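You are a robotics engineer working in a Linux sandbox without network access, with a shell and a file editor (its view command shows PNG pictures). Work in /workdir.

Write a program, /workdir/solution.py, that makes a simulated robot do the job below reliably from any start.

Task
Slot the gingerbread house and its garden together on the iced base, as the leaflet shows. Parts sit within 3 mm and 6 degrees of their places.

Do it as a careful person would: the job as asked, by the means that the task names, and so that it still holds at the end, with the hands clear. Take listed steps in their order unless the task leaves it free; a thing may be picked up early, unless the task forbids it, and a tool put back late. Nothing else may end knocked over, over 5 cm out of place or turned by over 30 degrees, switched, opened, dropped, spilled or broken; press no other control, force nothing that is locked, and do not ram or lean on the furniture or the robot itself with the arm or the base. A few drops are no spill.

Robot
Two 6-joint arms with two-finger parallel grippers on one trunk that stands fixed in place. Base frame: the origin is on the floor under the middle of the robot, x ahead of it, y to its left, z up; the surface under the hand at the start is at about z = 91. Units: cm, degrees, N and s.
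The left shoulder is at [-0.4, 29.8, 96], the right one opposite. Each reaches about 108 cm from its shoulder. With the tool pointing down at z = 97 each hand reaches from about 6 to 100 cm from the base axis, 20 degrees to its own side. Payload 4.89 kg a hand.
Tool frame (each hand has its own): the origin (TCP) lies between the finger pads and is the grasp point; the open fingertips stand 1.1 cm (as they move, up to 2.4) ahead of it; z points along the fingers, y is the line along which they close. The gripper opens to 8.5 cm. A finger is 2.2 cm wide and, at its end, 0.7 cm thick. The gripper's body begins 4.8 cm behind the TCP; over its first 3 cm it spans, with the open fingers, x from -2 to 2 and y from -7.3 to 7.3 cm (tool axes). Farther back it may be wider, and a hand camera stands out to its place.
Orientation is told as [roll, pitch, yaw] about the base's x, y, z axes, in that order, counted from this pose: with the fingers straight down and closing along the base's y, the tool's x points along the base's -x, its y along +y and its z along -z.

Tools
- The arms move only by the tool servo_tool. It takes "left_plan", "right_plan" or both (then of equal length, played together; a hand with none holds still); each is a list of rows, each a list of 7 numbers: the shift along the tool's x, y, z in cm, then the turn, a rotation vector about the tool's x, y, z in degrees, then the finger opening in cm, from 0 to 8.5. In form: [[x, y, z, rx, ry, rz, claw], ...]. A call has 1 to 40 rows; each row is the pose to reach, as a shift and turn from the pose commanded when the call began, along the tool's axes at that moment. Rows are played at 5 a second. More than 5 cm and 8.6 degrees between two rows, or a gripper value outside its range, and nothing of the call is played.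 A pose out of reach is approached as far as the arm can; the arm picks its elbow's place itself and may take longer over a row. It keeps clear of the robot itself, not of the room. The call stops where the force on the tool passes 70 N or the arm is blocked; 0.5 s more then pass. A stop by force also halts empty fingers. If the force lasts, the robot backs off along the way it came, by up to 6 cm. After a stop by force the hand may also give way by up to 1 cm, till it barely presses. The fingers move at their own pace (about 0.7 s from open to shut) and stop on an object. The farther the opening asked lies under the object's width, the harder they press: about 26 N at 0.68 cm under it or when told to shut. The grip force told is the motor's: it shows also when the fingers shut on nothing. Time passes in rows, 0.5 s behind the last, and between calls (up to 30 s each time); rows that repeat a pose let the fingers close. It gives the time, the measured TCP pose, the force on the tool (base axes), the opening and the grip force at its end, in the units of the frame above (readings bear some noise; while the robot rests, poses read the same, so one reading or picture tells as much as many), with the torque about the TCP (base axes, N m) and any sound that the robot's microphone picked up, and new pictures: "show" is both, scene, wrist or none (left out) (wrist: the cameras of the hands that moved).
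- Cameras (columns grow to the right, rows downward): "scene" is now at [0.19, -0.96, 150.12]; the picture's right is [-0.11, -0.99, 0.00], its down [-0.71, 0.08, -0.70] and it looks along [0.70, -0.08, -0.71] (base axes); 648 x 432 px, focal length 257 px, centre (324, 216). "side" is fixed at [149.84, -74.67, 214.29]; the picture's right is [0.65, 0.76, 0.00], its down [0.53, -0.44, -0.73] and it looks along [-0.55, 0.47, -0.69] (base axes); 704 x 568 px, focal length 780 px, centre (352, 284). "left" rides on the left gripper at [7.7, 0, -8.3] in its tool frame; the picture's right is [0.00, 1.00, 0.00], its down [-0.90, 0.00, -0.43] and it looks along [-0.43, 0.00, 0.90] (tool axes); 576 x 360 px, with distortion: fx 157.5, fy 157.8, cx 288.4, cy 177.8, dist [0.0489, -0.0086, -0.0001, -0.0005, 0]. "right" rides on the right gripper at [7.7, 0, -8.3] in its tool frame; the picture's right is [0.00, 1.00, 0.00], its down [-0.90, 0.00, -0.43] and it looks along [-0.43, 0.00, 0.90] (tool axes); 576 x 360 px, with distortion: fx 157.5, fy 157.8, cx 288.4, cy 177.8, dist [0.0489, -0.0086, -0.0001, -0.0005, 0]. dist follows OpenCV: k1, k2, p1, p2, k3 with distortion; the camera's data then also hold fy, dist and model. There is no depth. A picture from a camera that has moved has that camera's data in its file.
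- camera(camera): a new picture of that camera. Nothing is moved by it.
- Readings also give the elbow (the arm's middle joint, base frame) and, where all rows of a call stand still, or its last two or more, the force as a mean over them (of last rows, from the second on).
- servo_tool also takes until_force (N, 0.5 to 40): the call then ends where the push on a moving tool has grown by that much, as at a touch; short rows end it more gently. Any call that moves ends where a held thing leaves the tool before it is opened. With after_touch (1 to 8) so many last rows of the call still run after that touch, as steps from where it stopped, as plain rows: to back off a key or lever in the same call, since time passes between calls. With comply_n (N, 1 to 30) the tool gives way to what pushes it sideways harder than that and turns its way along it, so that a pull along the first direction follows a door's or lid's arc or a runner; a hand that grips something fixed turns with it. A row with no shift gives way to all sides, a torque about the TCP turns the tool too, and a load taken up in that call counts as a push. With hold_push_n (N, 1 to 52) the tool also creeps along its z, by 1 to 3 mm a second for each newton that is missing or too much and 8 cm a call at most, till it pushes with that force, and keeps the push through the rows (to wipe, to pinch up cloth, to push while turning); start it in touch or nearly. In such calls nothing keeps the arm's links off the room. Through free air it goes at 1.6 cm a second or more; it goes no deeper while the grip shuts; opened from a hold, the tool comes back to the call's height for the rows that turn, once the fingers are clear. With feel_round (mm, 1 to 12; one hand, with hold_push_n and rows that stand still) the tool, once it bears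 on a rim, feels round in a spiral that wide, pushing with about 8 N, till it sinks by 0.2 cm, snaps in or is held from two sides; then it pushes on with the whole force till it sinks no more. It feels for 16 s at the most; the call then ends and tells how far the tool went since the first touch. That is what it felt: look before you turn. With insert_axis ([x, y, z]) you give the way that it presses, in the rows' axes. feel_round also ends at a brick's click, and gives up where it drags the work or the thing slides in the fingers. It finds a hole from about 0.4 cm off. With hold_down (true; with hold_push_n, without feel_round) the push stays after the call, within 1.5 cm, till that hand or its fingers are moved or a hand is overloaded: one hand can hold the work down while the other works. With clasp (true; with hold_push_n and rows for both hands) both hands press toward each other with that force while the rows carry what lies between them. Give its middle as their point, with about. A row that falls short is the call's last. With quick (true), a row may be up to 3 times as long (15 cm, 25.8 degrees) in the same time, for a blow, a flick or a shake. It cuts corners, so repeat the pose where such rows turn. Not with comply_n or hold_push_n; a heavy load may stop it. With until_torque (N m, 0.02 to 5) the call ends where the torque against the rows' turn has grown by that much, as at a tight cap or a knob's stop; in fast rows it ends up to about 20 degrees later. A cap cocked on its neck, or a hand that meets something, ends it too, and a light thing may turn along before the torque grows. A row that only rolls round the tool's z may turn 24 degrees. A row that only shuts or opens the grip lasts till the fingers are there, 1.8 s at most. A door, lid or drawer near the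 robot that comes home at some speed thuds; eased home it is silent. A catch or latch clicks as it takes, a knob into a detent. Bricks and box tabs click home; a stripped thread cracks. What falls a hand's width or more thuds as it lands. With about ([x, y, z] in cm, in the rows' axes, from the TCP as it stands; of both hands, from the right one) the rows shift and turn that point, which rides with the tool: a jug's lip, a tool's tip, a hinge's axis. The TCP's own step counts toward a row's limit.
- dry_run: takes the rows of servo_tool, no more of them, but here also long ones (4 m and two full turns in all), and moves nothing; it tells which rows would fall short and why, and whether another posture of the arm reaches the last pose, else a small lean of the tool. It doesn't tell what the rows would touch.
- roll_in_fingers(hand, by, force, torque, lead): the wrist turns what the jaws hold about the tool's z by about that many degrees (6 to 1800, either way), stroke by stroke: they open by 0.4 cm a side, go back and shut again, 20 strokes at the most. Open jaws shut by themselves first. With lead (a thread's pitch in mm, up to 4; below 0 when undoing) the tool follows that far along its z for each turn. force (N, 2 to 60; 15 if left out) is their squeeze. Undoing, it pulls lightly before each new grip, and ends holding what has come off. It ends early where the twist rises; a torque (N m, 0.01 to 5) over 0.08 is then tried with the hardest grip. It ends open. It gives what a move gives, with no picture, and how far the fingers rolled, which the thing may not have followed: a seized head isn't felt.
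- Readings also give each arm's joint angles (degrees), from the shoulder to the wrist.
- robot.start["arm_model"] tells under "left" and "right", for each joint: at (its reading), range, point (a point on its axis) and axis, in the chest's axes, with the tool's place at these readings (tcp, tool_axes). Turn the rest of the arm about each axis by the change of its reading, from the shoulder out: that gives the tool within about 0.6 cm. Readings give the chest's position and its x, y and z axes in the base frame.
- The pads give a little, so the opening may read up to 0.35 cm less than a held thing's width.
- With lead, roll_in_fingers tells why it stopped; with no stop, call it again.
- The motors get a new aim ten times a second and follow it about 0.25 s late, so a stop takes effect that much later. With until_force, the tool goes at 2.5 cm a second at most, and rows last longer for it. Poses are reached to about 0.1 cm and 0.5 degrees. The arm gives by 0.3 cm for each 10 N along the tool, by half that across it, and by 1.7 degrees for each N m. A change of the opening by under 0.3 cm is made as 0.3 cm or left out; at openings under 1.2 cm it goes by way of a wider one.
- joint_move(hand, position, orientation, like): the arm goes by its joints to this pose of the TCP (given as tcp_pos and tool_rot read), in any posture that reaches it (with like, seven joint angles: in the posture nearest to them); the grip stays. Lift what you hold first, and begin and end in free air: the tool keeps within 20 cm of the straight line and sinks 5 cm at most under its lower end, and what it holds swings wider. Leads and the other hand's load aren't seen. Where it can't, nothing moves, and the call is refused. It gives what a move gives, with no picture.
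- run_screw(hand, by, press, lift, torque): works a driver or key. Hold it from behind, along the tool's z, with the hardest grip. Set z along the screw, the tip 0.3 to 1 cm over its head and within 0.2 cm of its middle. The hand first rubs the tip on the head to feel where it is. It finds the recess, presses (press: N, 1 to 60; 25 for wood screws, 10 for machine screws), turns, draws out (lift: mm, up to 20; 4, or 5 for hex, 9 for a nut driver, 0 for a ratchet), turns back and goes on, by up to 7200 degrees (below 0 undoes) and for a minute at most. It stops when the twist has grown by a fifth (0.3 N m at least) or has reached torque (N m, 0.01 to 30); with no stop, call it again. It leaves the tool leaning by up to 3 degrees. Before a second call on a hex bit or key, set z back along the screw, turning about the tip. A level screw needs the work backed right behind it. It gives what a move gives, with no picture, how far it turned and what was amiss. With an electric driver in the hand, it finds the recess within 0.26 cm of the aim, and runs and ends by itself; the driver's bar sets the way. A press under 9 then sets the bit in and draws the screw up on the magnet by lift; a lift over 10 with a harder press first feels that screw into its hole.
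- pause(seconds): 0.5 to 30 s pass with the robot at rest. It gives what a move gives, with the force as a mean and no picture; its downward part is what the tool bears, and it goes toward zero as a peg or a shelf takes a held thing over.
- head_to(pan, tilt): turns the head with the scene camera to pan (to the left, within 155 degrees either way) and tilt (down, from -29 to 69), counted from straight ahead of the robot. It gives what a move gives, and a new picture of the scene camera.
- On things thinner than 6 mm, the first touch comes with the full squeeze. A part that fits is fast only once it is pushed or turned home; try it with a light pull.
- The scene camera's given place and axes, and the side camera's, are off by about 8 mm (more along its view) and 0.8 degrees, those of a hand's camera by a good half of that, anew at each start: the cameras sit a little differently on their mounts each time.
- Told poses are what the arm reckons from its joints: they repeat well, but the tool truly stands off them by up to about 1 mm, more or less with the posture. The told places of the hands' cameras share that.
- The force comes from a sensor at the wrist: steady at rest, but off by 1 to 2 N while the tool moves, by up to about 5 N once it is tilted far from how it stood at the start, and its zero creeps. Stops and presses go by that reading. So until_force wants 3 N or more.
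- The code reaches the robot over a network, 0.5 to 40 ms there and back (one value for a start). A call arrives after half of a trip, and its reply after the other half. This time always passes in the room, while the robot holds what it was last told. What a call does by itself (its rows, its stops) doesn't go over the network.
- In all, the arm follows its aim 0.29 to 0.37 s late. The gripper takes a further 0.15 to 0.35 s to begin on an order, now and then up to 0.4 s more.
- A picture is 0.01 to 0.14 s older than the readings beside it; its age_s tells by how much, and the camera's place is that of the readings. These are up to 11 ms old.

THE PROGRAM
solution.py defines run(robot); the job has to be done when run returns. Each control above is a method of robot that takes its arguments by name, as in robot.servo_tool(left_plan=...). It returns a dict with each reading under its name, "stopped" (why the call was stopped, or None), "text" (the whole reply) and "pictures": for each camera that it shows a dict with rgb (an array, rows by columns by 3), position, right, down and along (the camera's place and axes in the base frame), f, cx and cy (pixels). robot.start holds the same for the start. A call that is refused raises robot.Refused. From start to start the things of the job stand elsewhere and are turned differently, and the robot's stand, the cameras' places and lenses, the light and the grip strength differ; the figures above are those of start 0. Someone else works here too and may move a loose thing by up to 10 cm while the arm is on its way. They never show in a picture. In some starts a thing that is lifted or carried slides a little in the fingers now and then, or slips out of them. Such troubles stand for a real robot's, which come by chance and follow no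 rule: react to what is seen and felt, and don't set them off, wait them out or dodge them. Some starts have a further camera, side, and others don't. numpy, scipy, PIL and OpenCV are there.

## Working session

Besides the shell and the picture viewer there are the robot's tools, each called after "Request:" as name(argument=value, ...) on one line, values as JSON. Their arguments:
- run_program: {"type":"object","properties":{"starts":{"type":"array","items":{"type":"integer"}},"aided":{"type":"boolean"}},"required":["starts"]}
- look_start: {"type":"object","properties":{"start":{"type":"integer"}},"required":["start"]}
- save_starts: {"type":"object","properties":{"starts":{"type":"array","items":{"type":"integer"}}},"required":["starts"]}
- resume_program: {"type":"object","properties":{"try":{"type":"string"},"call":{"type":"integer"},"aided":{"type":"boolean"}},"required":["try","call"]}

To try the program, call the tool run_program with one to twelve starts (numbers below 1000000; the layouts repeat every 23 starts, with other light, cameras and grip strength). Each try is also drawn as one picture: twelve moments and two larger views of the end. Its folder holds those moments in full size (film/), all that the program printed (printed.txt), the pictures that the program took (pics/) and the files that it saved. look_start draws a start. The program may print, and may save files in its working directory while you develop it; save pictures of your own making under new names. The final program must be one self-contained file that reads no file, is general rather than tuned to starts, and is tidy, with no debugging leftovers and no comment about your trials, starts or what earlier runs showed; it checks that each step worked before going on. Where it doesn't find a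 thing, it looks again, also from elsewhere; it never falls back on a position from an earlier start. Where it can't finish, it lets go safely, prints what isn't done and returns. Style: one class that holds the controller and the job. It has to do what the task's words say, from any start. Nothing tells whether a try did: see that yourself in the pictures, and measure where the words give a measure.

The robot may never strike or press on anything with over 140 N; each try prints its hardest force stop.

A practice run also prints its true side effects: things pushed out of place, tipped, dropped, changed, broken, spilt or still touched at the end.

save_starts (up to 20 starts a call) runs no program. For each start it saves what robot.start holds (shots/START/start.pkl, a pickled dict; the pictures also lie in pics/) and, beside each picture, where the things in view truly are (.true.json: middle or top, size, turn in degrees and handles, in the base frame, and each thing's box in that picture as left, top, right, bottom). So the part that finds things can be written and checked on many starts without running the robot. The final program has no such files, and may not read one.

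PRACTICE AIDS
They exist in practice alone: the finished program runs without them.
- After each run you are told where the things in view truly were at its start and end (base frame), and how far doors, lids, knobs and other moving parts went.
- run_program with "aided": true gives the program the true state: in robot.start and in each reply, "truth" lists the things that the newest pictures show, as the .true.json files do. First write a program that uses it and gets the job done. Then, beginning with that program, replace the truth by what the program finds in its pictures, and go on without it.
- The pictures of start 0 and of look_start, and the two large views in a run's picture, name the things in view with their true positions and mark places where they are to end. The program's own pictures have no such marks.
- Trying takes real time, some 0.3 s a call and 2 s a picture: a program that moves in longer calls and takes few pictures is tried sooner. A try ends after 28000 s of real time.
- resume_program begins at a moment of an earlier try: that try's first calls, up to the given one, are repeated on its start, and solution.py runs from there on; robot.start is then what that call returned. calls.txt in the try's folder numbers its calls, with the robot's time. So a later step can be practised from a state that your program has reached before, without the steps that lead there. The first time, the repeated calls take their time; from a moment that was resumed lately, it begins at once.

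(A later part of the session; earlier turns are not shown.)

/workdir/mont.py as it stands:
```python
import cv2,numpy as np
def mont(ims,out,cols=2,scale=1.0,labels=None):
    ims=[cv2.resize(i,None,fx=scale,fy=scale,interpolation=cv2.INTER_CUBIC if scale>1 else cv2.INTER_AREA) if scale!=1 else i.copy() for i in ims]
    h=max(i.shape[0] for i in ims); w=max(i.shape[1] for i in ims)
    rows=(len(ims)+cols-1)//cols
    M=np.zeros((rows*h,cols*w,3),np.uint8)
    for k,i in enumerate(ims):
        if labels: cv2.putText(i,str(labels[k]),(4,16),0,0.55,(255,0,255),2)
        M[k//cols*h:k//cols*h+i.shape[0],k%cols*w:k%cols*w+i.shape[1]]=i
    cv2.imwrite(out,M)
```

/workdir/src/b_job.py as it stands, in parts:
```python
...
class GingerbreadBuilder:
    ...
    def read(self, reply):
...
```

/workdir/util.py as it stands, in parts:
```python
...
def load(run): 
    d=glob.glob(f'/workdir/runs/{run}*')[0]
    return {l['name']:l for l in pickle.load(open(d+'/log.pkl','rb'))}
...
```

Request:
run_program(starts=[46,63,48,49,50,52,55,57,59,62,66,67])

```text
start 46: the program ran to its end; ended at 2490 s after 742 calls; force stops 0; side effects: none; picture: runs/041_start46/film.png
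truly, at the start (base frame, cm): iced base middle [52.3, 0.2, 93.4], turned 46.0 degrees; window gable middle [75.8, 28.3, 99.1], turned -86.0 degrees; door gable middle [71.3, 28.0, 99.1], turned -86.0 degrees; gingerbread wall middle [66.8, 27.7, 95.5], turned -86.0 degrees; gingerbread roof middle [46.6, 26.1, 93.5], turned -97.0 degrees; gingerbread wall middle [62.3, 27.4, 95.5], turned -86.0 degrees; gingerbread roof middle [52.2, -37.9, 93.5], turned -70.0 degrees; candy stick middle [62.4, -27.7, 93.6], turned 4.0 degrees; lower tree half middle [75.4, -21.8, 96.9], turned -86.0 degrees; lower tree half middle [76.1, -31.8, 96.9], turned -86.0 degrees; pointed tree half middle [79.6, -21.6, 97.4], turned -86.0 degrees; pointed tree half middle [80.3, -31.6, 97.4], turned -86.0 degrees; gingerbread fence middle [71.2, -22.1, 94.8], turned -86.0 degrees; gingerbread fence middle [71.9, -32.1, 94.8], turned -86.0 degrees; red lollipop middle [81.2, 6.3, 94.2], turned 178.0 degrees; yellow lollipop middle [48.7, -25.5, 92.5], turned 42.0 degrees
truly, at the end (base frame, cm): iced base middle [52.3, 0.2, 93.4], turned 46.0 degrees; window gable middle [43.0, 2.8, 100.0], turned 46.0 degrees; door gable middle [49.5, -3.4, 100.0], turned 46.0 degrees; gingerbread wall middle [49.7, 3.4, 97.6], turned 136.0 degrees; gingerbread roof middle [43.1, -3.5, 104.0], turned 46.0 degrees; gingerbread wall middle [42.8, -3.9, 97.6], turned 136.0 degrees; gingerbread roof middle [49.3, 2.9, 104.0], turned 46.0 degrees; candy stick middle [46.2, -0.3, 107.3], turned -134.0 degrees; lower tree half middle [54.8, 10.8, 97.8], turned 46.0 degrees; lower tree half middle [62.1, 3.9, 97.8], turned 46.0 degrees; pointed tree half middle [54.8, 10.9, 99.5], turned 136.0 degrees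; pointed tree half middle [62.0, 4.0, 99.5], turned 136.0 degrees; gingerbread fence middle [71.2, -22.1, 94.8], turned -86.0 degrees; gingerbread fence middle [71.9, -32.1, 94.8], turned -86.0 degrees; red lollipop middle [50.3, -9.8, 96.6], turned -137.0 degrees; yellow lollipop middle [48.7, -25.5, 92.5], turned 42.0 degrees
Not done: yellow lollipop, fence 1, fence 2
cpu 207

start 63: the program ran to its end; ended at 3580 s after 1015 calls; force stops 0; side effects: none; picture: runs/041_start63/film.png
truly, at the start (base frame, cm): iced base middle [54.7, 11.1, 93.3], turned -90.0 degrees; window gable middle [88.2, 33.0, 99.1], turned -94.0 degrees; door gable middle [83.7, 33.3, 99.1], turned -94.0 degrees; gingerbread wall middle [79.2, 33.6, 95.5], turned -94.0 degrees; gingerbread roof middle [64.5, 40.7, 93.5], turned 163.0 degrees; gingerbread wall middle [74.7, 33.9, 95.5], turned -94.0 degrees; gingerbread roof middle [56.8, -18.1, 93.5], turned -139.0 degrees; candy stick middle [67.4, -20.7, 93.6], turned -4.0 degrees; lower tree half middle [81.1, -16.7, 96.9], turned -94.0 degrees; lower tree half middle [80.4, -26.6, 96.9], turned -94.0 degrees; pointed tree half middle [85.3, -17.0, 97.4], turned -94.0 degrees; pointed tree half middle [84.6, -26.9, 97.4], turned -94.0 degrees; gingerbread fence middle [77.0, -16.4, 94.8], turned -94.0 degrees; gingerbread fence middle [76.2, -26.3, 94.8], turned -94.0 degrees; red lollipop middle [72.3, -10.1, 94.3], turned 174.0 degrees; yellow lollipop middle [74.7, -34.4, 94.2], turned 142.0 degrees
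truly, at the end (base frame, cm): iced base middle [54.6, 11.1, 93.3], turned -90.0 degrees; window gable middle [62.4, 15.7, 100.6], turned -90.0 degrees; door gable middle [53.4, 15.7, 99.8], turned -90.0 degrees; gingerbread wall middle [58.1, 10.7, 97.8], turned 0.0 degrees; gingerbread roof middle [57.5, 11.3, 104.2], turned -85.0 degrees; gingerbread wall middle [58.1, 20.6, 97.7], turned 0.0 degrees; gingerbread roof middle [57.6, 20.2, 104.1], turned -95.0 degrees; candy stick middle [57.2, 15.7, 107.4], turned 90.0 degrees; lower tree half middle [59.4, 1.7, 98.1], turned -90.0 degrees; lower tree half middle [49.5, 1.7, 97.3], turned -90.0 degrees; pointed tree half middle [59.3, 1.8, 99.9], turned 0.0 degrees; pointed tree half middle [49.4, 1.7, 99.0], turned 0.0 degrees; gingerbread fence middle [45.2, 21.3, 94.7], turned -89.0 degrees; gingerbread fence middle [45.1, 10.1, 94.8], turned -90.0 degrees; red lollipop middle [48.6, 19.5, 95.9], turned -42.0 degrees; yellow lollipop middle [48.6, 11.7, 96.0], turned 148.0 degrees
The house and its garden are complete.
cpu 588

start 48: the program ran to its end; ended at 2609 s after 752 calls; force stops 0; side effects: none; picture: runs/041_start48/film.png
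truly, at the start (base frame, cm): iced base middle [68.5, 1.6, 93.4], turned -89.0 degrees; window gable middle [82.5, 29.3, 99.1], turned -89.0 degrees; door gable middle [78.0, 29.2, 99.1], turned -89.0 degrees; gingerbread wall middle [73.5, 29.1, 95.5], turned -89.0 degrees; gingerbread roof middle [48.5, 5.6, 93.1], turned -20.0 degrees; gingerbread wall middle [69.0, 29.1, 95.5], turned -89.0 degrees; gingerbread roof middle [50.3, -22.2, 93.1], turned 7.0 degrees; candy stick middle [66.5, -26.0, 93.6], turned 1.0 degrees; lower tree half middle [79.9, -20.7, 96.9], turned -89.0 degrees; lower tree half middle [80.0, -30.7, 96.9], turned -89.0 degrees; pointed tree half middle [84.1, -20.7, 97.4], turned -89.0 degrees; pointed tree half middle [84.2, -30.7, 97.4], turned -89.0 degrees; gingerbread fence middle [75.7, -20.8, 94.8], turned -89.0 degrees; gingerbread fence middle [75.8, -30.8, 94.8], turned -89.0 degrees; red lollipop middle [85.6, -39.4, 91.8], turned -104.0 degrees; yellow lollipop middle [52.2, -11.9, 92.5], turned 121.0 degrees
truly, at the end (base frame, cm): iced base middle [68.5, 1.6, 93.4], turned -89.0 degrees; window gable middle [76.8, 6.3, 100.0], turned -89.0 degrees; door gable middle [67.9, 6.1, 100.0], turned -89.0 degrees; gingerbread wall middle [72.4, 1.1, 97.6], turned 1.0 degrees; gingerbread roof middle [72.2, 10.6, 104.0], turned -89.0 degrees; gingerbread wall middle [72.2, 11.1, 97.6], turned 1.0 degrees; gingerbread roof middle [72.4, 1.7, 104.0], turned 91.0 degrees; candy stick middle [72.3, 6.2, 107.3], turned 91.0 degrees; lower tree half middle [74.1, -7.9, 97.8], turned -89.0 degrees; lower tree half middle [64.1, -8.0, 97.8], turned -89.0 degrees; pointed tree half middle [74.1, -7.8, 99.5], turned 1.0 degrees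; pointed tree half middle [64.1, -8.0, 99.5], turned 1.0 degrees; gingerbread fence middle [59.1, 11.5, 95.7], turned -89.0 degrees; gingerbread fence middle [59.3, 0.2, 95.7], turned -89.0 degrees; red lollipop middle [62.8, 10.0, 96.6], turned -28.0 degrees; yellow lollipop middle [62.9, 2.0, 96.6], turned 126.0 degrees
The house and its garden are complete.
cpu 274

start 49: the program ran to its end; ended at 2710 s after 781 calls; force stops 0; side effects: none; picture: runs/041_start49/film.png
truly, at the start (base frame, cm): iced base middle [44.4, 17.0, 93.2], turned 113.0 degrees; window gable middle [82.6, 37.8, 99.1], turned -99.0 degrees; door gable middle [78.1, 38.5, 99.1], turned -99.0 degrees; gingerbread wall middle [73.7, 39.1, 95.5], turned -99.0 degrees; gingerbread roof middle [57.2, 46.8, 93.5], turned 141.0 degrees; gingerbread wall middle [69.2, 39.8, 95.5], turned -99.0 degrees; gingerbread roof middle [44.0, -11.9, 93.5], turned -127.0 degrees; candy stick middle [57.7, -14.1, 93.6], turned -9.0 degrees; lower tree half middle [71.7, -11.1, 96.9], turned -99.0 degrees; lower tree half middle [70.2, -21.0, 96.9], turned -99.0 degrees; pointed tree half middle [75.9, -11.7, 97.4], turned -99.0 degrees; pointed tree half middle [74.4, -21.6, 97.4], turned -99.0 degrees; gingerbread fence middle [67.6, -10.5, 94.8], turned -99.0 degrees; gingerbread fence middle [66.1, -20.4, 94.8], turned -99.0 degrees; red lollipop middle [68.5, 8.3, 93.0], turned 156.0 degrees; yellow lollipop middle [73.9, -1.2, 93.0], turned -123.0 degrees
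truly, at the end (base frame, cm): iced base middle [44.3, 17.0, 93.2], turned 113.0 degrees; window gable middle [37.8, 9.5, 99.5], turned 113.0 degrees; door gable middle [46.1, 13.0, 99.9], turned 113.0 degrees; gingerbread wall middle [40.2, 16.0, 97.2], turned -157.0 degrees; gingerbread roof middle [40.1, 15.4, 103.6], turned 110.0 degrees; gingerbread wall middle [44.0, 6.7, 97.4], turned -157.0 degrees; gingerbread roof middle [43.5, 7.2, 103.8], turned 115.0 degrees; candy stick middle [41.6, 11.3, 107.0], turned -67.0 degrees; lower tree half middle [35.3, 23.7, 97.0], turned 113.0 degrees; lower tree half middle [44.6, 27.6, 97.5], turned 113.0 degrees; pointed tree half middle [35.2, 23.6, 98.7], turned -157.0 degrees; pointed tree half middle [44.5, 27.6, 99.2], turned -157.0 degrees; gingerbread fence middle [56.6, 11.2, 96.2], turned 113.0 degrees; gingerbread fence middle [52.2, 21.6, 95.9], turned 113.0 degrees; red lollipop middle [52.3, 11.3, 96.9], turned -78.0 degrees; yellow lollipop middle [49.1, 18.7, 96.6], turned -102.0 degrees
The house and its garden are complete.
cpu 343

start 50: the program ran to its end; ended at 2658 s after 757 calls; force stops 0; side effects: none; picture: runs/041_start50/film.png
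truly, at the start (base frame, cm): iced base middle [53.4, 13.4, 93.4], turned -29.0 degrees; window gable middle [81.1, 37.2, 99.1], turned -92.0 degrees; door gable middle [76.6, 37.4, 99.1], turned -92.0 degrees; gingerbread wall middle [72.1, 37.5, 95.5], turned -92.0 degrees; gingerbread roof middle [57.0, 41.7, 93.5], turned 50.0 degrees; gingerbread wall middle [67.6, 37.7, 95.5], turned -92.0 degrees; gingerbread roof middle [50.5, -24.3, 93.5], turned 175.0 degrees; candy stick middle [62.3, -17.2, 93.6], turned -2.0 degrees; lower tree half middle [75.9, -12.6, 96.9], turned -92.0 degrees; lower tree half middle [75.5, -22.6, 96.9], turned -92.0 degrees; pointed tree half middle [80.1, -12.8, 97.4], turned -92.0 degrees; pointed tree half middle [79.7, -22.8, 97.4], turned -92.0 degrees; gingerbread fence middle [71.7, -12.5, 94.8], turned -92.0 degrees; gingerbread fence middle [71.3, -22.5, 94.8], turned -92.0 degrees; red lollipop middle [82.7, -5.9, 92.6], turned -66.0 degrees; yellow lollipop middle [78.2, 6.1, 93.0], turned -67.0 degrees
truly, at the end (base frame, cm): iced base middle [53.4, 13.4, 93.4], turned -29.0 degrees; window gable middle [53.6, 23.0, 100.0], turned -29.0 degrees; door gable middle [49.2, 15.2, 100.0], turned -29.0 degrees; gingerbread wall middle [55.8, 16.6, 97.6], turned 61.0 degrees; gingerbread roof middle [55.3, 16.9, 104.0], turned 151.0 degrees; gingerbread wall middle [47.1, 21.5, 97.6], turned 61.0 degrees; gingerbread roof middle [47.6, 21.3, 104.0], turned -29.0 degrees; candy stick middle [51.4, 19.0, 107.3], turned 151.0 degrees; lower tree half middle [64.3, 13.3, 97.8], turned -29.0 degrees; lower tree half middle [59.4, 4.8, 97.8], turned -30.0 degrees; pointed tree half middle [64.3, 13.4, 99.5], turned -119.0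 degrees; pointed tree half middle [59.4, 4.8, 99.5], turned 60.0 degrees; gingerbread fence middle [40.1, 10.4, 95.7], turned -29.0 degrees; gingerbread fence middle [49.9, 4.9, 95.7], turned -29.0 degrees; red lollipop middle [43.4, 12.8, 96.6], turned -59.0 degrees; yellow lollipop middle [50.3, 8.9, 96.6], turned -167.0 degrees
The house and its garden are complete.
cpu 296

start 52: the program ran to its end; ended at 2620 s after 759 calls; force stops 0; side effects: none; picture: runs/041_start52/film.png
truly, at the start (base frame, cm): iced base middle [60.6, 9.6, 93.4], turned -73.0 degrees; window gable middle [85.2, 36.1, 99.1], turned -89.0 degrees; door gable middle [80.7, 36.0, 99.1], turned -89.0 degrees; gingerbread wall middle [76.2, 35.9, 95.5], turned -89.0 degrees; gingerbread roof middle [53.3, 41.8, 93.3], turned 68.0 degrees; gingerbread wall middle [71.7, 35.8, 95.5], turned -89.0 degrees; gingerbread roof middle [54.0, -25.4, 93.3], turned 122.0 degrees; candy stick middle [69.6, -19.3, 93.6], turned 1.0 degrees; lower tree half middle [82.9, -13.9, 96.9], turned -89.0 degrees; lower tree half middle [83.1, -23.9, 96.9], turned -89.0 degrees; pointed tree half middle [87.1, -13.8, 97.4], turned -89.0 degrees; pointed tree half middle [87.3, -23.8, 97.4], turned -89.0 degrees; gingerbread fence middle [78.7, -14.0, 94.8], turned -89.0 degrees; gingerbread fence middle [78.9, -24.0, 94.8], turned -89.0 degrees; red lollipop middle [87.1, -5.5, 93.0], turned -145.0 degrees; yellow lollipop middle [83.8, 1.3, 93.0], turned 132.0 degrees
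truly, at the end (base frame, cm): iced base middle [60.6, 9.6, 93.4], turned -73.0 degrees; window gable middle [67.4, 16.4, 100.0], turned -73.0 degrees; door gable middle [58.8, 13.8, 100.0], turned -73.0 degrees; gingerbread wall middle [64.5, 10.2, 97.6], turned 17.0 degrees; gingerbread roof middle [64.4, 10.8, 104.0], turned -73.0 degrees; gingerbread wall middle [61.7, 19.8, 97.6], turned 17.0 degrees; gingerbread roof middle [61.7, 19.3, 104.0], turned 107.0 degrees; candy stick middle [63.1, 15.1, 107.3], turned 107.0 degrees; lower tree half middle [68.6, 2.1, 97.8], turned -73.0 degrees; lower tree half middle [59.0, -0.8, 97.8], turned -73.0 degrees; pointed tree half middle [68.6, 2.1, 99.5], turned -163.0 degrees; pointed tree half middle [58.9, -0.8, 99.5], turned 17.0 degrees; gingerbread fence middle [49.0, 16.6, 95.7], turned -73.0 degrees; gingerbread fence middle [52.1, 5.8, 95.7], turned -73.0 degrees; red lollipop middle [52.9, 16.2, 96.6], turned 145.0 degrees; yellow lollipop middle [55.2, 8.5, 96.6], turned 89.0 degrees
The house and its garden are complete.
cpu 279

start 55: the program ran to its end; ended at 2504 s after 750 calls; force stops 0; side effects: none; picture: runs/041_start55/film.png
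truly, at the start (base frame, cm): iced base middle [43.9, -3.1, 93.3], turned -30.0 degrees; window gable middle [75.7, 23.7, 99.1], turned -91.0 degrees; door gable middle [71.2, 23.8, 99.1], turned -91.0 degrees; gingerbread wall middle [66.7, 23.8, 95.5], turned -91.0 degrees; gingerbread roof middle [43.3, 26.8, 93.3], turned 145.0 degrees; gingerbread wall middle [62.2, 23.8, 95.5], turned -91.0 degrees; gingerbread roof middle [42.8, -30.8, 93.2], turned -180.0 degrees; candy stick middle [58.3, -31.1, 93.6], turned -1.0 degrees; lower tree half middle [71.7, -26.2, 96.9], turned -91.0 degrees; lower tree half middle [71.7, -36.2, 96.9], turned -91.0 degrees; pointed tree half middle [75.9, -26.3, 97.4], turned -91.0 degrees; pointed tree half middle [75.9, -36.3, 97.4], turned -91.0 degrees; gingerbread fence middle [67.5, -26.2, 94.8], turned -91.0 degrees; gingerbread fence middle [67.5, -36.2, 94.8], turned -91.0 degrees; red lollipop middle [65.6, 1.5, 93.0], turned 22.0 degrees; yellow lollipop middle [68.6, -44.5, 94.2], turned -3.0 degrees
truly, at the end (base frame, cm): iced base middle [43.8, -3.1, 93.3], turned -30.0 degrees; window gable middle [43.6, 6.5, 100.0], turned -30.0 degrees; door gable middle [39.2, -1.4, 99.7], turned -30.0 degrees; gingerbread wall middle [45.9, 0.0, 97.7], turned 61.0 degrees; gingerbread roof middle [37.3, 4.7, 103.5], turned 149.0 degrees; gingerbread wall middle [37.2, 5.0, 97.1], turned 60.0 degrees; gingerbread roof middle [45.0, 0.4, 104.0], turned -28.0 degrees; candy stick middle [40.9, 2.5, 107.1], turned 150.0 degrees; lower tree half middle [54.5, -3.0, 98.4], turned -30.0 degrees; lower tree half middle [49.5, -11.7, 98.1], turned -30.0 degrees; pointed tree half middle [54.4, -3.1, 100.1], turned 60.0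 degrees; pointed tree half middle [49.4, -11.7, 99.8], turned 60.0 degrees; gingerbread fence middle [30.3, -6.1, 94.8], turned -29.0 degrees; gingerbread fence middle [40.1, -11.7, 95.5], turned -29.0 degrees; red lollipop middle [33.3, -3.7, 95.9], turned 112.0 degrees; yellow lollipop middle [40.3, -7.8, 96.3], turned 55.0 degrees
The house and its garden are complete.
cpu 265

start 57: the program ran to its end; ended at 3338 s after 991 calls; force stops 0; side effects: none; picture: runs/041_start57/film.png
truly, at the start (base frame, cm): iced base middle [49.9, 1.4, 93.4], turned 69.0 degrees; window gable middle [81.4, 29.5, 99.1], turned -91.0 degrees; door gable middle [76.9, 29.6, 99.1], turned -91.0 degrees; gingerbread wall middle [72.4, 29.7, 95.5], turned -91.0 degrees; gingerbread roof middle [49.0, 33.4, 93.3], turned 54.0 degrees; gingerbread wall middle [67.9, 29.8, 95.5], turned -91.0 degrees; gingerbread roof middle [50.0, -26.4, 93.5], turned 30.0 degrees; candy stick middle [63.2, -25.1, 93.6], turned -1.0 degrees; lower tree half middle [76.7, -20.4, 96.9], turned -91.0 degrees; lower tree half middle [76.5, -30.4, 96.9], turned -91.0 degrees; pointed tree half middle [80.9, -20.5, 97.4], turned -91.0 degrees; pointed tree half middle [80.7, -30.5, 97.4], turned -91.0 degrees; gingerbread fence middle [72.5, -20.3, 94.8], turned -91.0 degrees; gingerbread fence middle [72.3, -30.3, 94.8], turned -91.0 degrees; red lollipop middle [84.8, -14.6, 94.2], turned -61.0 degrees; yellow lollipop middle [68.8, -38.5, 94.2], turned 1.0 degrees
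truly, at the end (base frame, cm): iced base middle [49.7, 1.4, 93.4], turned 69.0 degrees; window gable middle [39.6, 0.2, 99.3], turned 69.0 degrees; door gable middle [48.0, -2.9, 99.9], turned 69.0 degrees; gingerbread wall middle [45.7, 3.2, 97.3], turned 159.0 degrees; gingerbread roof middle [45.0, 2.8, 103.6], turned -114.0 degrees; gingerbread wall middle [42.2, -6.1, 97.0], turned 159.0 degrees; gingerbread roof middle [42.1, -5.6, 103.4], turned -106.0 degrees; candy stick middle [43.4, -1.4, 106.9], turned -110.0 degrees; lower tree half middle [47.4, 12.2, 97.5], turned 69.0 degrees; lower tree half middle [56.7, 8.7, 98.2], turned 69.0 degrees; pointed tree half middle [47.3, 12.1, 99.3], turned 159.0 degrees; pointed tree half middle [56.6, 8.6, 100.0], turned 159.0 degrees; gingerbread fence middle [54.5, -11.3, 96.1], turned 69.0 degrees; gingerbread fence middle [58.5, -0.9, 96.4], turned 69.0 degrees; red lollipop middle [51.4, -8.5, 96.7], turned -171.0 degrees; yellow lollipop middle [54.2, -1.1, 96.9], turned 131.0 degrees
The house and its garden are complete.
cpu 348

start 59: the program ran to its end; ended at 2639 s after 765 calls; force stops 0; side effects: none; picture: runs/041_start59/film.png
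truly, at the start (base frame, cm): iced base middle [59.0, -9.3, 93.4], turned -98.0 degrees; window gable middle [77.1, 16.0, 99.1], turned -98.0 degrees; door gable middle [72.6, 16.6, 99.1], turned -98.0 degrees; gingerbread wall middle [68.2, 17.2, 95.5], turned -98.0 degrees; gingerbread roof middle [52.6, 26.6, 93.5], turned 58.0 degrees; gingerbread wall middle [63.7, 17.8, 95.5], turned -98.0 degrees; gingerbread roof middle [42.5, -29.7, 93.5], turned 90.0 degrees; candy stick middle [52.9, -36.2, 93.6], turned -8.0 degrees; lower tree half middle [66.9, -33.1, 96.9], turned -98.0 degrees; lower tree half middle [65.5, -43.0, 96.9], turned -98.0 degrees; pointed tree half middle [71.0, -33.7, 97.4], turned -98.0 degrees; pointed tree half middle [69.7, -43.6, 97.4], turned -98.0 degrees; gingerbread fence middle [62.7, -32.5, 94.8], turned -98.0 degrees; gingerbread fence middle [61.4, -42.4, 94.8], turned -98.0 degrees; red lollipop middle [47.5, -40.6, 93.0], turned -161.0 degrees; yellow lollipop middle [75.9, -23.7, 94.2], turned -46.0 degrees
truly, at the end (base frame, cm): iced base middle [59.0, -9.3, 93.4], turned -98.0 degrees; window gable middle [68.0, -5.9, 100.0], turned -98.0 degrees; door gable middle [59.1, -4.7, 100.0], turned -98.0 degrees; gingerbread wall middle [62.8, -10.3, 97.6], turned -8.0 degrees; gingerbread roof middle [64.2, -0.9, 104.0], turned -98.0 degrees; gingerbread wall middle [64.2, -0.4, 97.6], turned -8.0 degrees; gingerbread roof middle [63.0, -9.7, 104.0], turned -98.0 degrees; candy stick middle [63.6, -5.3, 107.3], turned 82.0 degrees; lower tree half middle [63.2, -19.4, 97.8], turned -98.0 degrees; lower tree half middle [53.2, -18.1, 97.8], turned -98.0 degrees; pointed tree half middle [63.2, -19.4, 99.5], turned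 -8.0 degrees; pointed tree half middle [53.2, -18.1, 99.5], turned -8.0 degrees; gingerbread fence middle [51.3, 2.0, 95.7], turned -98.0 degrees; gingerbread fence middle [49.8, -9.2, 95.7], turned -97.0 degrees; red lollipop middle [54.7, -0.1, 96.6], turned 117.0 degrees; yellow lollipop middle [53.7, -8.0, 96.6], turned -50.0 degrees
The house and its garden are complete.
cpu 273

start 62: the program ran to its end; ended at 2812 s after 791 calls; force stops 0; side effects: none; picture: runs/041_start62/film.png
truly, at the start (base frame, cm): iced base middle [53.0, 13.6, 93.4], turned 2.0 degrees; window gable middle [77.7, 36.4, 99.1], turned -92.0 degrees; door gable middle [73.2, 36.5, 99.1], turned -92.0 degrees; gingerbread wall middle [68.7, 36.7, 95.5], turned -92.0 degrees; gingerbread roof middle [42.8, 38.6, 93.0], turned -16.0 degrees; gingerbread wall middle [64.2, 36.8, 95.5], turned -92.0 degrees; gingerbread roof middle [48.1, -20.3, 93.5], turned -50.0 degrees; candy stick middle [59.0, -18.1, 93.6], turned -2.0 degrees; lower tree half middle [72.6, -13.5, 96.9], turned -92.0 degrees; lower tree half middle [72.2, -23.5, 96.9], turned -92.0 degrees; pointed tree half middle [76.8, -13.6, 97.4], turned -92.0 degrees; pointed tree half middle [76.4, -23.6, 97.4], turned -92.0 degrees; gingerbread fence middle [68.4, -13.4, 94.8], turned -92.0 degrees; gingerbread fence middle [68.0, -23.4, 94.8], turned -92.0 degrees; red lollipop middle [75.7, -6.1, 93.0], turned 137.0 degrees; yellow lollipop middle [45.2, -2.0, 92.4], turned -64.0 degrees
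truly, at the end (base frame, cm): iced base middle [53.0, 13.6, 93.4], turned 2.0 degrees; window gable middle [48.2, 21.9, 100.0], turned 2.0 degrees; door gable middle [48.5, 12.9, 100.0], turned 2.0 degrees; gingerbread wall middle [53.4, 17.7, 97.6], turned 92.0 degrees; gingerbread roof middle [52.8, 17.7, 104.0], turned -178.0 degrees; gingerbread wall middle [43.3, 17.2, 97.6], turned 92.0 degrees; gingerbread roof middle [43.9, 17.2, 104.0], turned -178.0 degrees; candy stick middle [48.3, 17.5, 107.3], turned -178.0 degrees; lower tree half middle [62.3, 19.4, 97.8], turned 2.0 degrees; lower tree half middle [62.7, 9.4, 97.8], turned 2.0 degrees; pointed tree half middle [62.3, 19.4, 99.5], turned 92.0 degrees; pointed tree half middle [62.7, 9.4, 99.5], turned 92.0 degrees; gingerbread fence middle [43.3, 4.1, 95.7], turned 2.0 degrees; gingerbread fence middle [54.5, 4.5, 95.7], turned 2.0 degrees; red lollipop middle [44.7, 7.7, 96.6], turned -116.0 degrees; yellow lollipop middle [52.8, 8.1, 96.6], turned -75.0 degrees
The house and its garden are complete.
cpu 271

start 66: the program ran to its end; ended at 2859 s after 816 calls; force stops 0; side effects: none; picture: runs/041_start66/film.png
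truly, at the start (base frame, cm): iced base middle [52.0, 19.3, 93.4], turned -15.0 degrees; window gable middle [81.5, 53.2, 99.1], turned -89.0 degrees; door gable middle [77.0, 53.1, 99.1], turned -89.0 degrees; gingerbread wall middle [72.5, 53.0, 95.5], turned -89.0 degrees; gingerbread roof middle [47.5, 48.7, 93.1], turned 134.0 degrees; gingerbread wall middle [68.0, 52.8, 95.5], turned -89.0 degrees; gingerbread roof middle [48.5, -6.2, 93.1], turned 61.0 degrees; candy stick middle [65.9, -2.2, 93.6], turned 1.0 degrees; lower tree half middle [79.2, 3.1, 96.9], turned -89.0 degrees; lower tree half middle [79.4, -6.9, 96.9], turned -89.0 degrees; pointed tree half middle [83.4, 3.2, 97.4], turned -89.0 degrees; pointed tree half middle [83.6, -6.8, 97.4], turned -89.0 degrees; gingerbread fence middle [75.0, 3.0, 94.8], turned -89.0 degrees; gingerbread fence middle [75.2, -7.0, 94.8], turned -89.0 degrees; red lollipop middle [69.4, -15.3, 94.2], turned 82.0 degrees; yellow lollipop middle [78.4, -14.5, 92.5], turned -112.0 degrees
truly, at the end (base frame, cm): iced base middle [51.8, 19.3, 93.4], turned -15.0 degrees; window gable middle [49.1, 28.6, 99.9], turned -15.0 degrees; door gable middle [46.8, 19.9, 99.7], turned -15.0 degrees; gingerbread wall middle [53.0, 23.0, 97.7], turned 75.0 degrees; gingerbread roof middle [52.0, 23.2, 104.0], turned -14.0 degrees; gingerbread wall middle [43.3, 25.6, 97.0], turned 75.0 degrees; gingerbread roof middle [43.4, 25.4, 103.4], turned 164.0 degrees; candy stick middle [47.5, 24.3, 107.1], turned 165.0 degrees; lower tree half middle [62.0, 22.2, 98.5], turned -15.0 degrees; lower tree half middle [59.5, 12.6, 98.3], turned -15.0 degrees; pointed tree half middle [61.8, 22.2, 100.2], turned 75.0 degrees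; pointed tree half middle [59.3, 12.5, 100.0], turned -105.0 degrees; gingerbread fence middle [39.5, 13.0, 94.9], turned -15.0 degrees; gingerbread fence middle [50.4, 10.1, 95.6], turned -15.0 degrees; red lollipop middle [41.9, 16.1, 95.9], turned 112.0 degrees; yellow lollipop middle [49.6, 14.1, 96.4], turned -137.0 degrees
The house and its garden are complete.
cpu 279

start 67: the program ran to its end; ended at 2667 s after 752 calls; force stops 0; side effects: none; picture: runs/041_start67/film.png
truly, at the start (base frame, cm): iced base middle [49.9, -2.7, 93.4], turned -81.0 degrees; window gable middle [75.7, 33.4, 99.1], turned -82.0 degrees; door gable middle [71.2, 32.8, 99.1], turned -82.0 degrees; gingerbread wall middle [66.8, 32.2, 95.5], turned -82.0 degrees; gingerbread roof middle [42.6, 33.2, 93.2], turned -151.0 degrees; gingerbread wall middle [62.3, 31.6, 95.5], turned -82.0 degrees; gingerbread roof middle [49.5, -29.2, 93.0], turned -5.0 degrees; candy stick middle [66.2, -23.4, 93.6], turned 8.0 degrees; lower tree half middle [78.8, -16.6, 96.9], turned -82.0 degrees; lower tree half middle [80.2, -26.6, 96.9], turned -82.0 degrees; pointed tree half middle [83.0, -16.1, 97.4], turned -82.0 degrees; pointed tree half middle [84.3, -26.0, 97.4], turned -82.0 degrees; gingerbread fence middle [74.7, -17.2, 94.8], turned -82.0 degrees; gingerbread fence middle [76.0, -27.1, 94.8], turned -82.0 degrees; red lollipop middle [76.8, 10.3, 93.0], turned 29.0 degrees; yellow lollipop middle [74.9, -4.7, 93.0], turned 151.0 degrees
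truly, at the end (base frame, cm): iced base middle [49.9, -2.7, 93.4], turned -81.0 degrees; window gable middle [57.5, 3.2, 100.0], turned -81.0 degrees; door gable middle [48.7, 1.7, 100.0], turned -81.0 degrees; gingerbread wall middle [53.9, -2.5, 97.6], turned 9.0 degrees; gingerbread roof middle [53.9, -1.9, 104.0], turned 99.0 degrees; gingerbread wall middle [52.3, 7.3, 97.6], turned 9.0 degrees; gingerbread roof middle [52.3, 6.8, 104.0], turned 99.0 degrees; candy stick middle [53.2, 2.5, 107.3], turned 99.0 degrees; lower tree half middle [56.9, -11.1, 97.8], turned -81.0 degrees; lower tree half middle [47.1, -12.8, 97.8], turned -80.0 degrees; pointed tree half middle [56.9, -11.2, 99.5], turned 9.0 degrees; pointed tree half middle [47.1, -12.8, 99.5], turned 9.0 degrees; gingerbread fence middle [39.2, 5.7, 95.7], turned -81.0 degrees; gingerbread fence middle [41.0, -5.3, 95.7], turned -80.0 degrees; red lollipop middle [43.1, 4.8, 96.6], turned 69.0 degrees; yellow lollipop middle [44.4, -3.1, 96.6], turned 66.0 degrees
The house and its garden are complete.
cpu 371
```

```bash
cd /workdir; ./tri 041; grep "leaflet\|yellow\|NO GRASP\|drag" runs/041_start46/log.txt | sed 's/ lollipop//; s/  */ /g' | cut -c1-130 | head -50
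```

```text
== 041_start46 tilt 0.0 741 2484.8 Not done: yellow lollipop, fence 1, fence 2
641 ease_home red; 658 take yellow right False gap 3.55 grip 0.0 lean 30; 669 take yellow right False gap 3.55 grip 0.1 lean 30; 680 take yellow right False gap 3.55 grip 0.1 lean 30; 691 take yellow right False gap 3.55 grip 0.1 lean 30; 702 take yellow right False gap 3.55 grip 0.1 lean 30; 713 take yellow right False gap 3.55 grip 0.0 lean 30; 724 take yellow right False gap 3.55 grip 0.1 lean 30; 735 take yellow right False gap 3.55 grip 0.1 lean 30; 741 assemble yellow ==== False (23s); 
== 041_start48 tilt 0.0 751 2573.0 The house and its garden are complete.
538 reach_for red NO GRASP; 544 drag red right; 656 ease_home yellow; 
== 041_start49 tilt 3.2 780 2676.3 The house and its garden are complete.
408 STOP (right hand): the held thing left the tool; 411 lower LT 1 height 1.78; 412 place LT 1 False lean 3; 412 lower LT 1 height 7.71; 414 set_down LT 1; 764 ease_home candy stick; 
== 041_start50 tilt 0.0 755 2619.1 The house and its garden are complete.
557 place red False lean 15; 563 set_down red; 
== 041_start52 tilt 0.0 757 2579.3 The house and its garden are complete.
584 lower red height 1.14; 616 ease_home red; 
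== 041_start55 tilt 3.6 749 2469.2 The house and its garden are complete.

== 041_start57 tilt 4.2 990 3303.3 The house and its garden are complete.
692 place red False lean 0; 697 set_down red; 830 lower fence 1 height 1.01; 927 ease_home roof 1; 950 ease_home roof 2; 973 ease_home candy stick; 
== 041_start59 tilt 0.1 764 2602.4 The house and its garden are complete.
618 place yellow False lean 0; 623 set_down yellow; 
== 041_start62 tilt 0.1 790 2775.8 The house and its garden are complete.
581 lower red height 0.99; 593 lower red height 1.14; 626 take yellow left False gap 3.61 grip 0.1 lean 15; 640 take yellow right False gap 3.63 grip 0.0 lean 45; 652 take yellow left False gap 3.61 grip 0.1 lean 15; 
== 041_start63 tilt 5.1 1014 3572.2 The house and its garden are complete.
628 place yellow False lean 0; 633 set_down yellow; 679 lower yellow height 1.14; 691 lower yellow height 1.15; 697 lower yellow height 1.13; 704 lower yellow height 1.14; 716 lower yellow height 1.09; 854 ease_home roof 1; 874 ease_home roof 2; 896 ease_home candy stick; 976 ease_home roof 1; 1008 ease_home roof 2; 
== 041_start66 tilt 0.0 814 2819.8 The house and its garden are complete.
567 STOP (right hand): the held thing left the tool; 568 place red False lean 0; 568 lower red height 6.22; 570 set_down red; 607 STOP (left hand): the held thing left the tool; 609 place red False lean 0; 609 lower red height 5.72; 611 set_down red; 
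== 041_start67 tilt 0.1 751 2630.4 The house and its garden are complete.
735 ease_home yellow; 
 4 10.7 scan#2 leaflet 0.59 mid [ 96.73 20.8 104.25] yaw -90.0 tilt 0.0 
 47 146.9 scan#6 leaflet 0.48 mid [ 96.28 20.63 104.25] yaw -97.0 tilt 0.0 
126 380.8 scan#29 yellow 0.62 mid [ 47.61 -24.19 90. ] yaw 0.0 tilt 0.0 
132 395.7 scan#30 yellow 0.78 mid [ 46.81 -24.99 90. ] yaw 0.0 tilt 0.0 
132 395.7 find_stick#31 yellow 2.63 [0.86 0.87 0.9 ] mid [ 48.73 -25.47 92.61] yaw 107.3 tilt 100.7 
132 395.7 recognise#32 yellow True mid [ 48.73 -25.47 92.61] yaw 107.3 tilt 100.7 [1.0, 0.89, 0.93] 
138 417.6 scan#33 yellow 0.73 mid [ 46.74 -25.06 90. ] yaw 0.0 tilt 0.0 
138 417.6 find_stick#34 yellow 2.20 [0.72 0.82 0.65] mid [ 48.71 -25.44 92.58] yaw 110.4 tilt 102.6 
138 417.6 recognise#35 yellow True mid [ 48.71 -25.44 92.58] yaw 110.4 tilt 102.6 [0.85, 0.95, 0.86] 
653 2142.3 scan#127 yellow 0.74 mid [ 46.71 -25.03 90. ] yaw 0.0 tilt 0.0 
653 2142.3 find_stick#128 yellow 2.31 [0.64 0.83 0.84] mid [ 48.71 -25.46 92.62] yaw 111.2 tilt 102.4 
653 2142.3 recognise#129 yellow True mid [ 48.71 -25.46 92.62] yaw 111.2 tilt 102.4 [0.84, 0.88, 0.98] 
658 2164.7 take yellow right False gap 3.55 grip 0.0 lean 30 joints [ 14. -14. 140. 154. 103. 23.] F [-0.07 0.95 1.4 ] 
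664 2184.9 scan#130 yellow 0.73 mid [ 46.71 -25.06 90. ] yaw 0.0 tilt 0.0 
664 2184.9 find_stick#131 yellow 2.28 [0.62 0.83 0.83] mid [ 48.73 -25.44 92.6 ] yaw 110.3 tilt 102.1 
664 2184.9 recognise#132 yellow True mid [ 48.73 -25.44 92.6 ] yaw 110.3 tilt 102.1 [0.81, 0.85, 0.95] 
669 2206.8 take yellow right False gap 3.55 grip 0.1 lean 30 joints [ 14. -13. 140. 155. 103. 23.] F [0.29 0.64 1.27] 
675 2227.0 scan#133 yellow 0.74 mid [ 46.71 -25.04 90. ] yaw 0.0 tilt 0.0 
675 2227.0 find_stick#134 yellow 2.26 [0.61 0.83 0.82] mid [ 48.71 -25.45 92.58] yaw 110.2 tilt 101.9 
675 2227.0 recognise#135 yellow True mid [ 48.71 -25.45 92.58] yaw 110.2 tilt 101.9 [0.74, 0.85, 1.0] 
680 2249.2 take yellow right False gap 3.55 grip 0.1 lean 30 joints [ 14. -14. 140. 154. 103. 22.] F [-0.01 0.49 1.39] 
686 2269.4 scan#136 yellow 0.74 mid [ 46.72 -25.04 90. ] yaw 0.0 tilt 0.0 
686 2269.4 find_stick#137 yellow 2.23 [0.62 0.81 0.79] mid [ 48.72 -25.44 92.6 ] yaw 111.7 tilt 102.6 
686 2269.4 recognise#138 yellow True mid [ 48.72 -25.44 92.6 ] yaw 111.7 tilt 102.6 [0.87, 0.83, 1.0] 
691 2292.2 take yellow right False gap 3.55 grip 0.1 lean 30 joints [ 14. -14. 140. 154. 103. 23.] F [-0.03 0.63 1.09] 
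697 2312.5 scan#139 yellow 0.74 mid [ 46.72 -25.03 90. ] yaw 0.0 tilt 0.0 
697 2312.5 find_stick#140 yellow 2.30 [0.62 0.83 0.85] mid [ 48.74 -25.43 92.61] yaw 111.6 tilt 102.4 
697 2312.5 recognise#141 yellow True mid [ 48.74 -25.43 92.61] yaw 111.6 tilt 102.4 [0.89, 0.85, 1.0] 
702 2335.1 take yellow right False gap 3.55 grip 0.1 lean 30 joints [ 14. -14. 140. 154. 103. 23.] F [-0.03 0.58 1.47] 
708 2355.4 scan#142 yellow 0.75 mid [ 46.73 -25.03 90. ] yaw 0.0 tilt 0.0 
708 2355.4 find_stick#143 yellow 2.29 [0.63 0.82 0.83] mid [ 48.74 -25.45 92.58] yaw 110.4 tilt 102.1 
708 2355.4 recognise#144 yellow True mid [ 48.74 -25.45 92.58] yaw 110.4 tilt 102.1 [0.83, 0.89, 0.98] 
713 2378.1 take yellow right False gap 3.55 grip 0.0 lean 30 joints [ 14. -14. 140. 155. 103. 22.] F [-0.2 0.7 1.2] 
719 2398.3 scan#145 yellow 0.74 mid [ 46.74 -25.07 90. ] yaw 0.0 tilt 0.0 
719 2398.3 find_stick#146 yellow 2.27 [0.63 0.81 0.83] mid [ 48.73 -25.46 92.61] yaw 110.9 tilt 102.3 
719 2398.3 recognise#147 yellow True mid [ 48.73 -25.46 92.61] yaw 110.9 tilt 102.3 [0.89, 0.9, 1.0] 
724 2421.7 take yellow right False gap 3.55 grip 0.1 lean 30 joints [ 14. -14. 140. 154. 103. 24.] F [0.11 0.21 0.97] 
730 2441.9 scan#148 yellow 0.74 mid [ 46.73 -25.05 90. ] yaw 0.0 tilt 0.0 
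730 2441.9 find_stick#149 yellow 2.18 [0.62 0.83 0.73] mid [ 48.74 -25.46 92.58] yaw 107.5 tilt 101.2 
730 2441.9 recognise#150 yellow True mid [ 48.74 -25.46 92.58] yaw 107.5 tilt 101.2 [0.92, 0.83, 1.0] 
735 2464.3 take yellow right False gap 3.55 grip 0.1 lean 30 joints [ 14. -14. 140. 154. 102. 22.] F [0.11 0.37 1.44] 
741 2484.8 scan#151 yellow 0.73 mid [ 46.73 -25.06 90. ] yaw 0.0 tilt 0.0 
741 2484.8 find_stick#152 yellow 2.27 [0.62 0.83 0.82] mid [ 48.73 -25.44 92.61] yaw 110.6 tilt 102.3 
741 2484.8 recognise#153 yellow True mid [ 48.73 -25.44 92.61] yaw 110.6 tilt 102.3 [0.83, 0.88, 1.0] 
741 2484.8 assemble yellow ==== False (23s)
```

```bash
cd /workdir; ls runs/041_start46/pics | grep png | tail -12 | tr '\n' ' '; grep -n "take yellow" runs/041_start62/log.txt | cut -c1-60; cat > t69.py <<'E'
from dev import *
import json,re
def view_at(run,fn,b):
    d=f'runs/{run}/pics/{fn}'; j=json.load(open(d+'.json')); img=cv2.imread(d+'.png')[:,:,::-1]
    hand=fn.split('_')[1]; j['rgb']=img
    return j,hand,img
for run in ('041_start46',):
    fs=sorted(glob.glob(f'runs/{run}/pics/*right.png'))[-8:]
    print(fs); print(open(fs[-1][:-3]+'json').read()[:600])
    cv2.imwrite('pics/w.png',np.vstack([np.hstack([cv2.imread(f) for f in fs[k:k+2]]) for k in (3,5)]))
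E
timeout 100 python3 t69.py
```

```text
775_right.png 779_right.png 781_right.png 783_right.png 787_right.png 791_right.png 793_right.png 795_right.png 798_right.png 802_right.png 804_right.png 806_right.png 246:626 2185.2   take yellow lollipop left False gap 3.61 gr
251:640 2246.8   take yellow lollipop right False gap 3.63 g
256:652 2295.8   take yellow lollipop left False gap 3.61 gr
261:665 2355.1   take yellow lollipop right True gap 2.24 gr
['runs/041_start46/pics/787_right.png', 'runs/041_start46/pics/791_right.png', 'runs/041_start46/pics/793_right.png', 'runs/041_start46/pics/795_right.png', 'runs/041_start46/pics/798_right.png', 'runs/041_start46/pics/802_right.png', 'runs/041_start46/pics/804_right.png', 'runs/041_start46/pics/806_right.png']
{"position": [46.13, -37.7, 107.67], "right": [-0.6892, 0.6175, 0.3791], "down": [0.5821, 0.1603, 0.7972], "along": [0.4314, 0.7701, -0.4699], "f": 157.5, "cx": 288.4, "cy": 177.8, "fy": 157.8, "dist": [0.0489, -0.0086, -0.0001, -0.0005, 0], "model": "radial", "age_s": 0.042}
```

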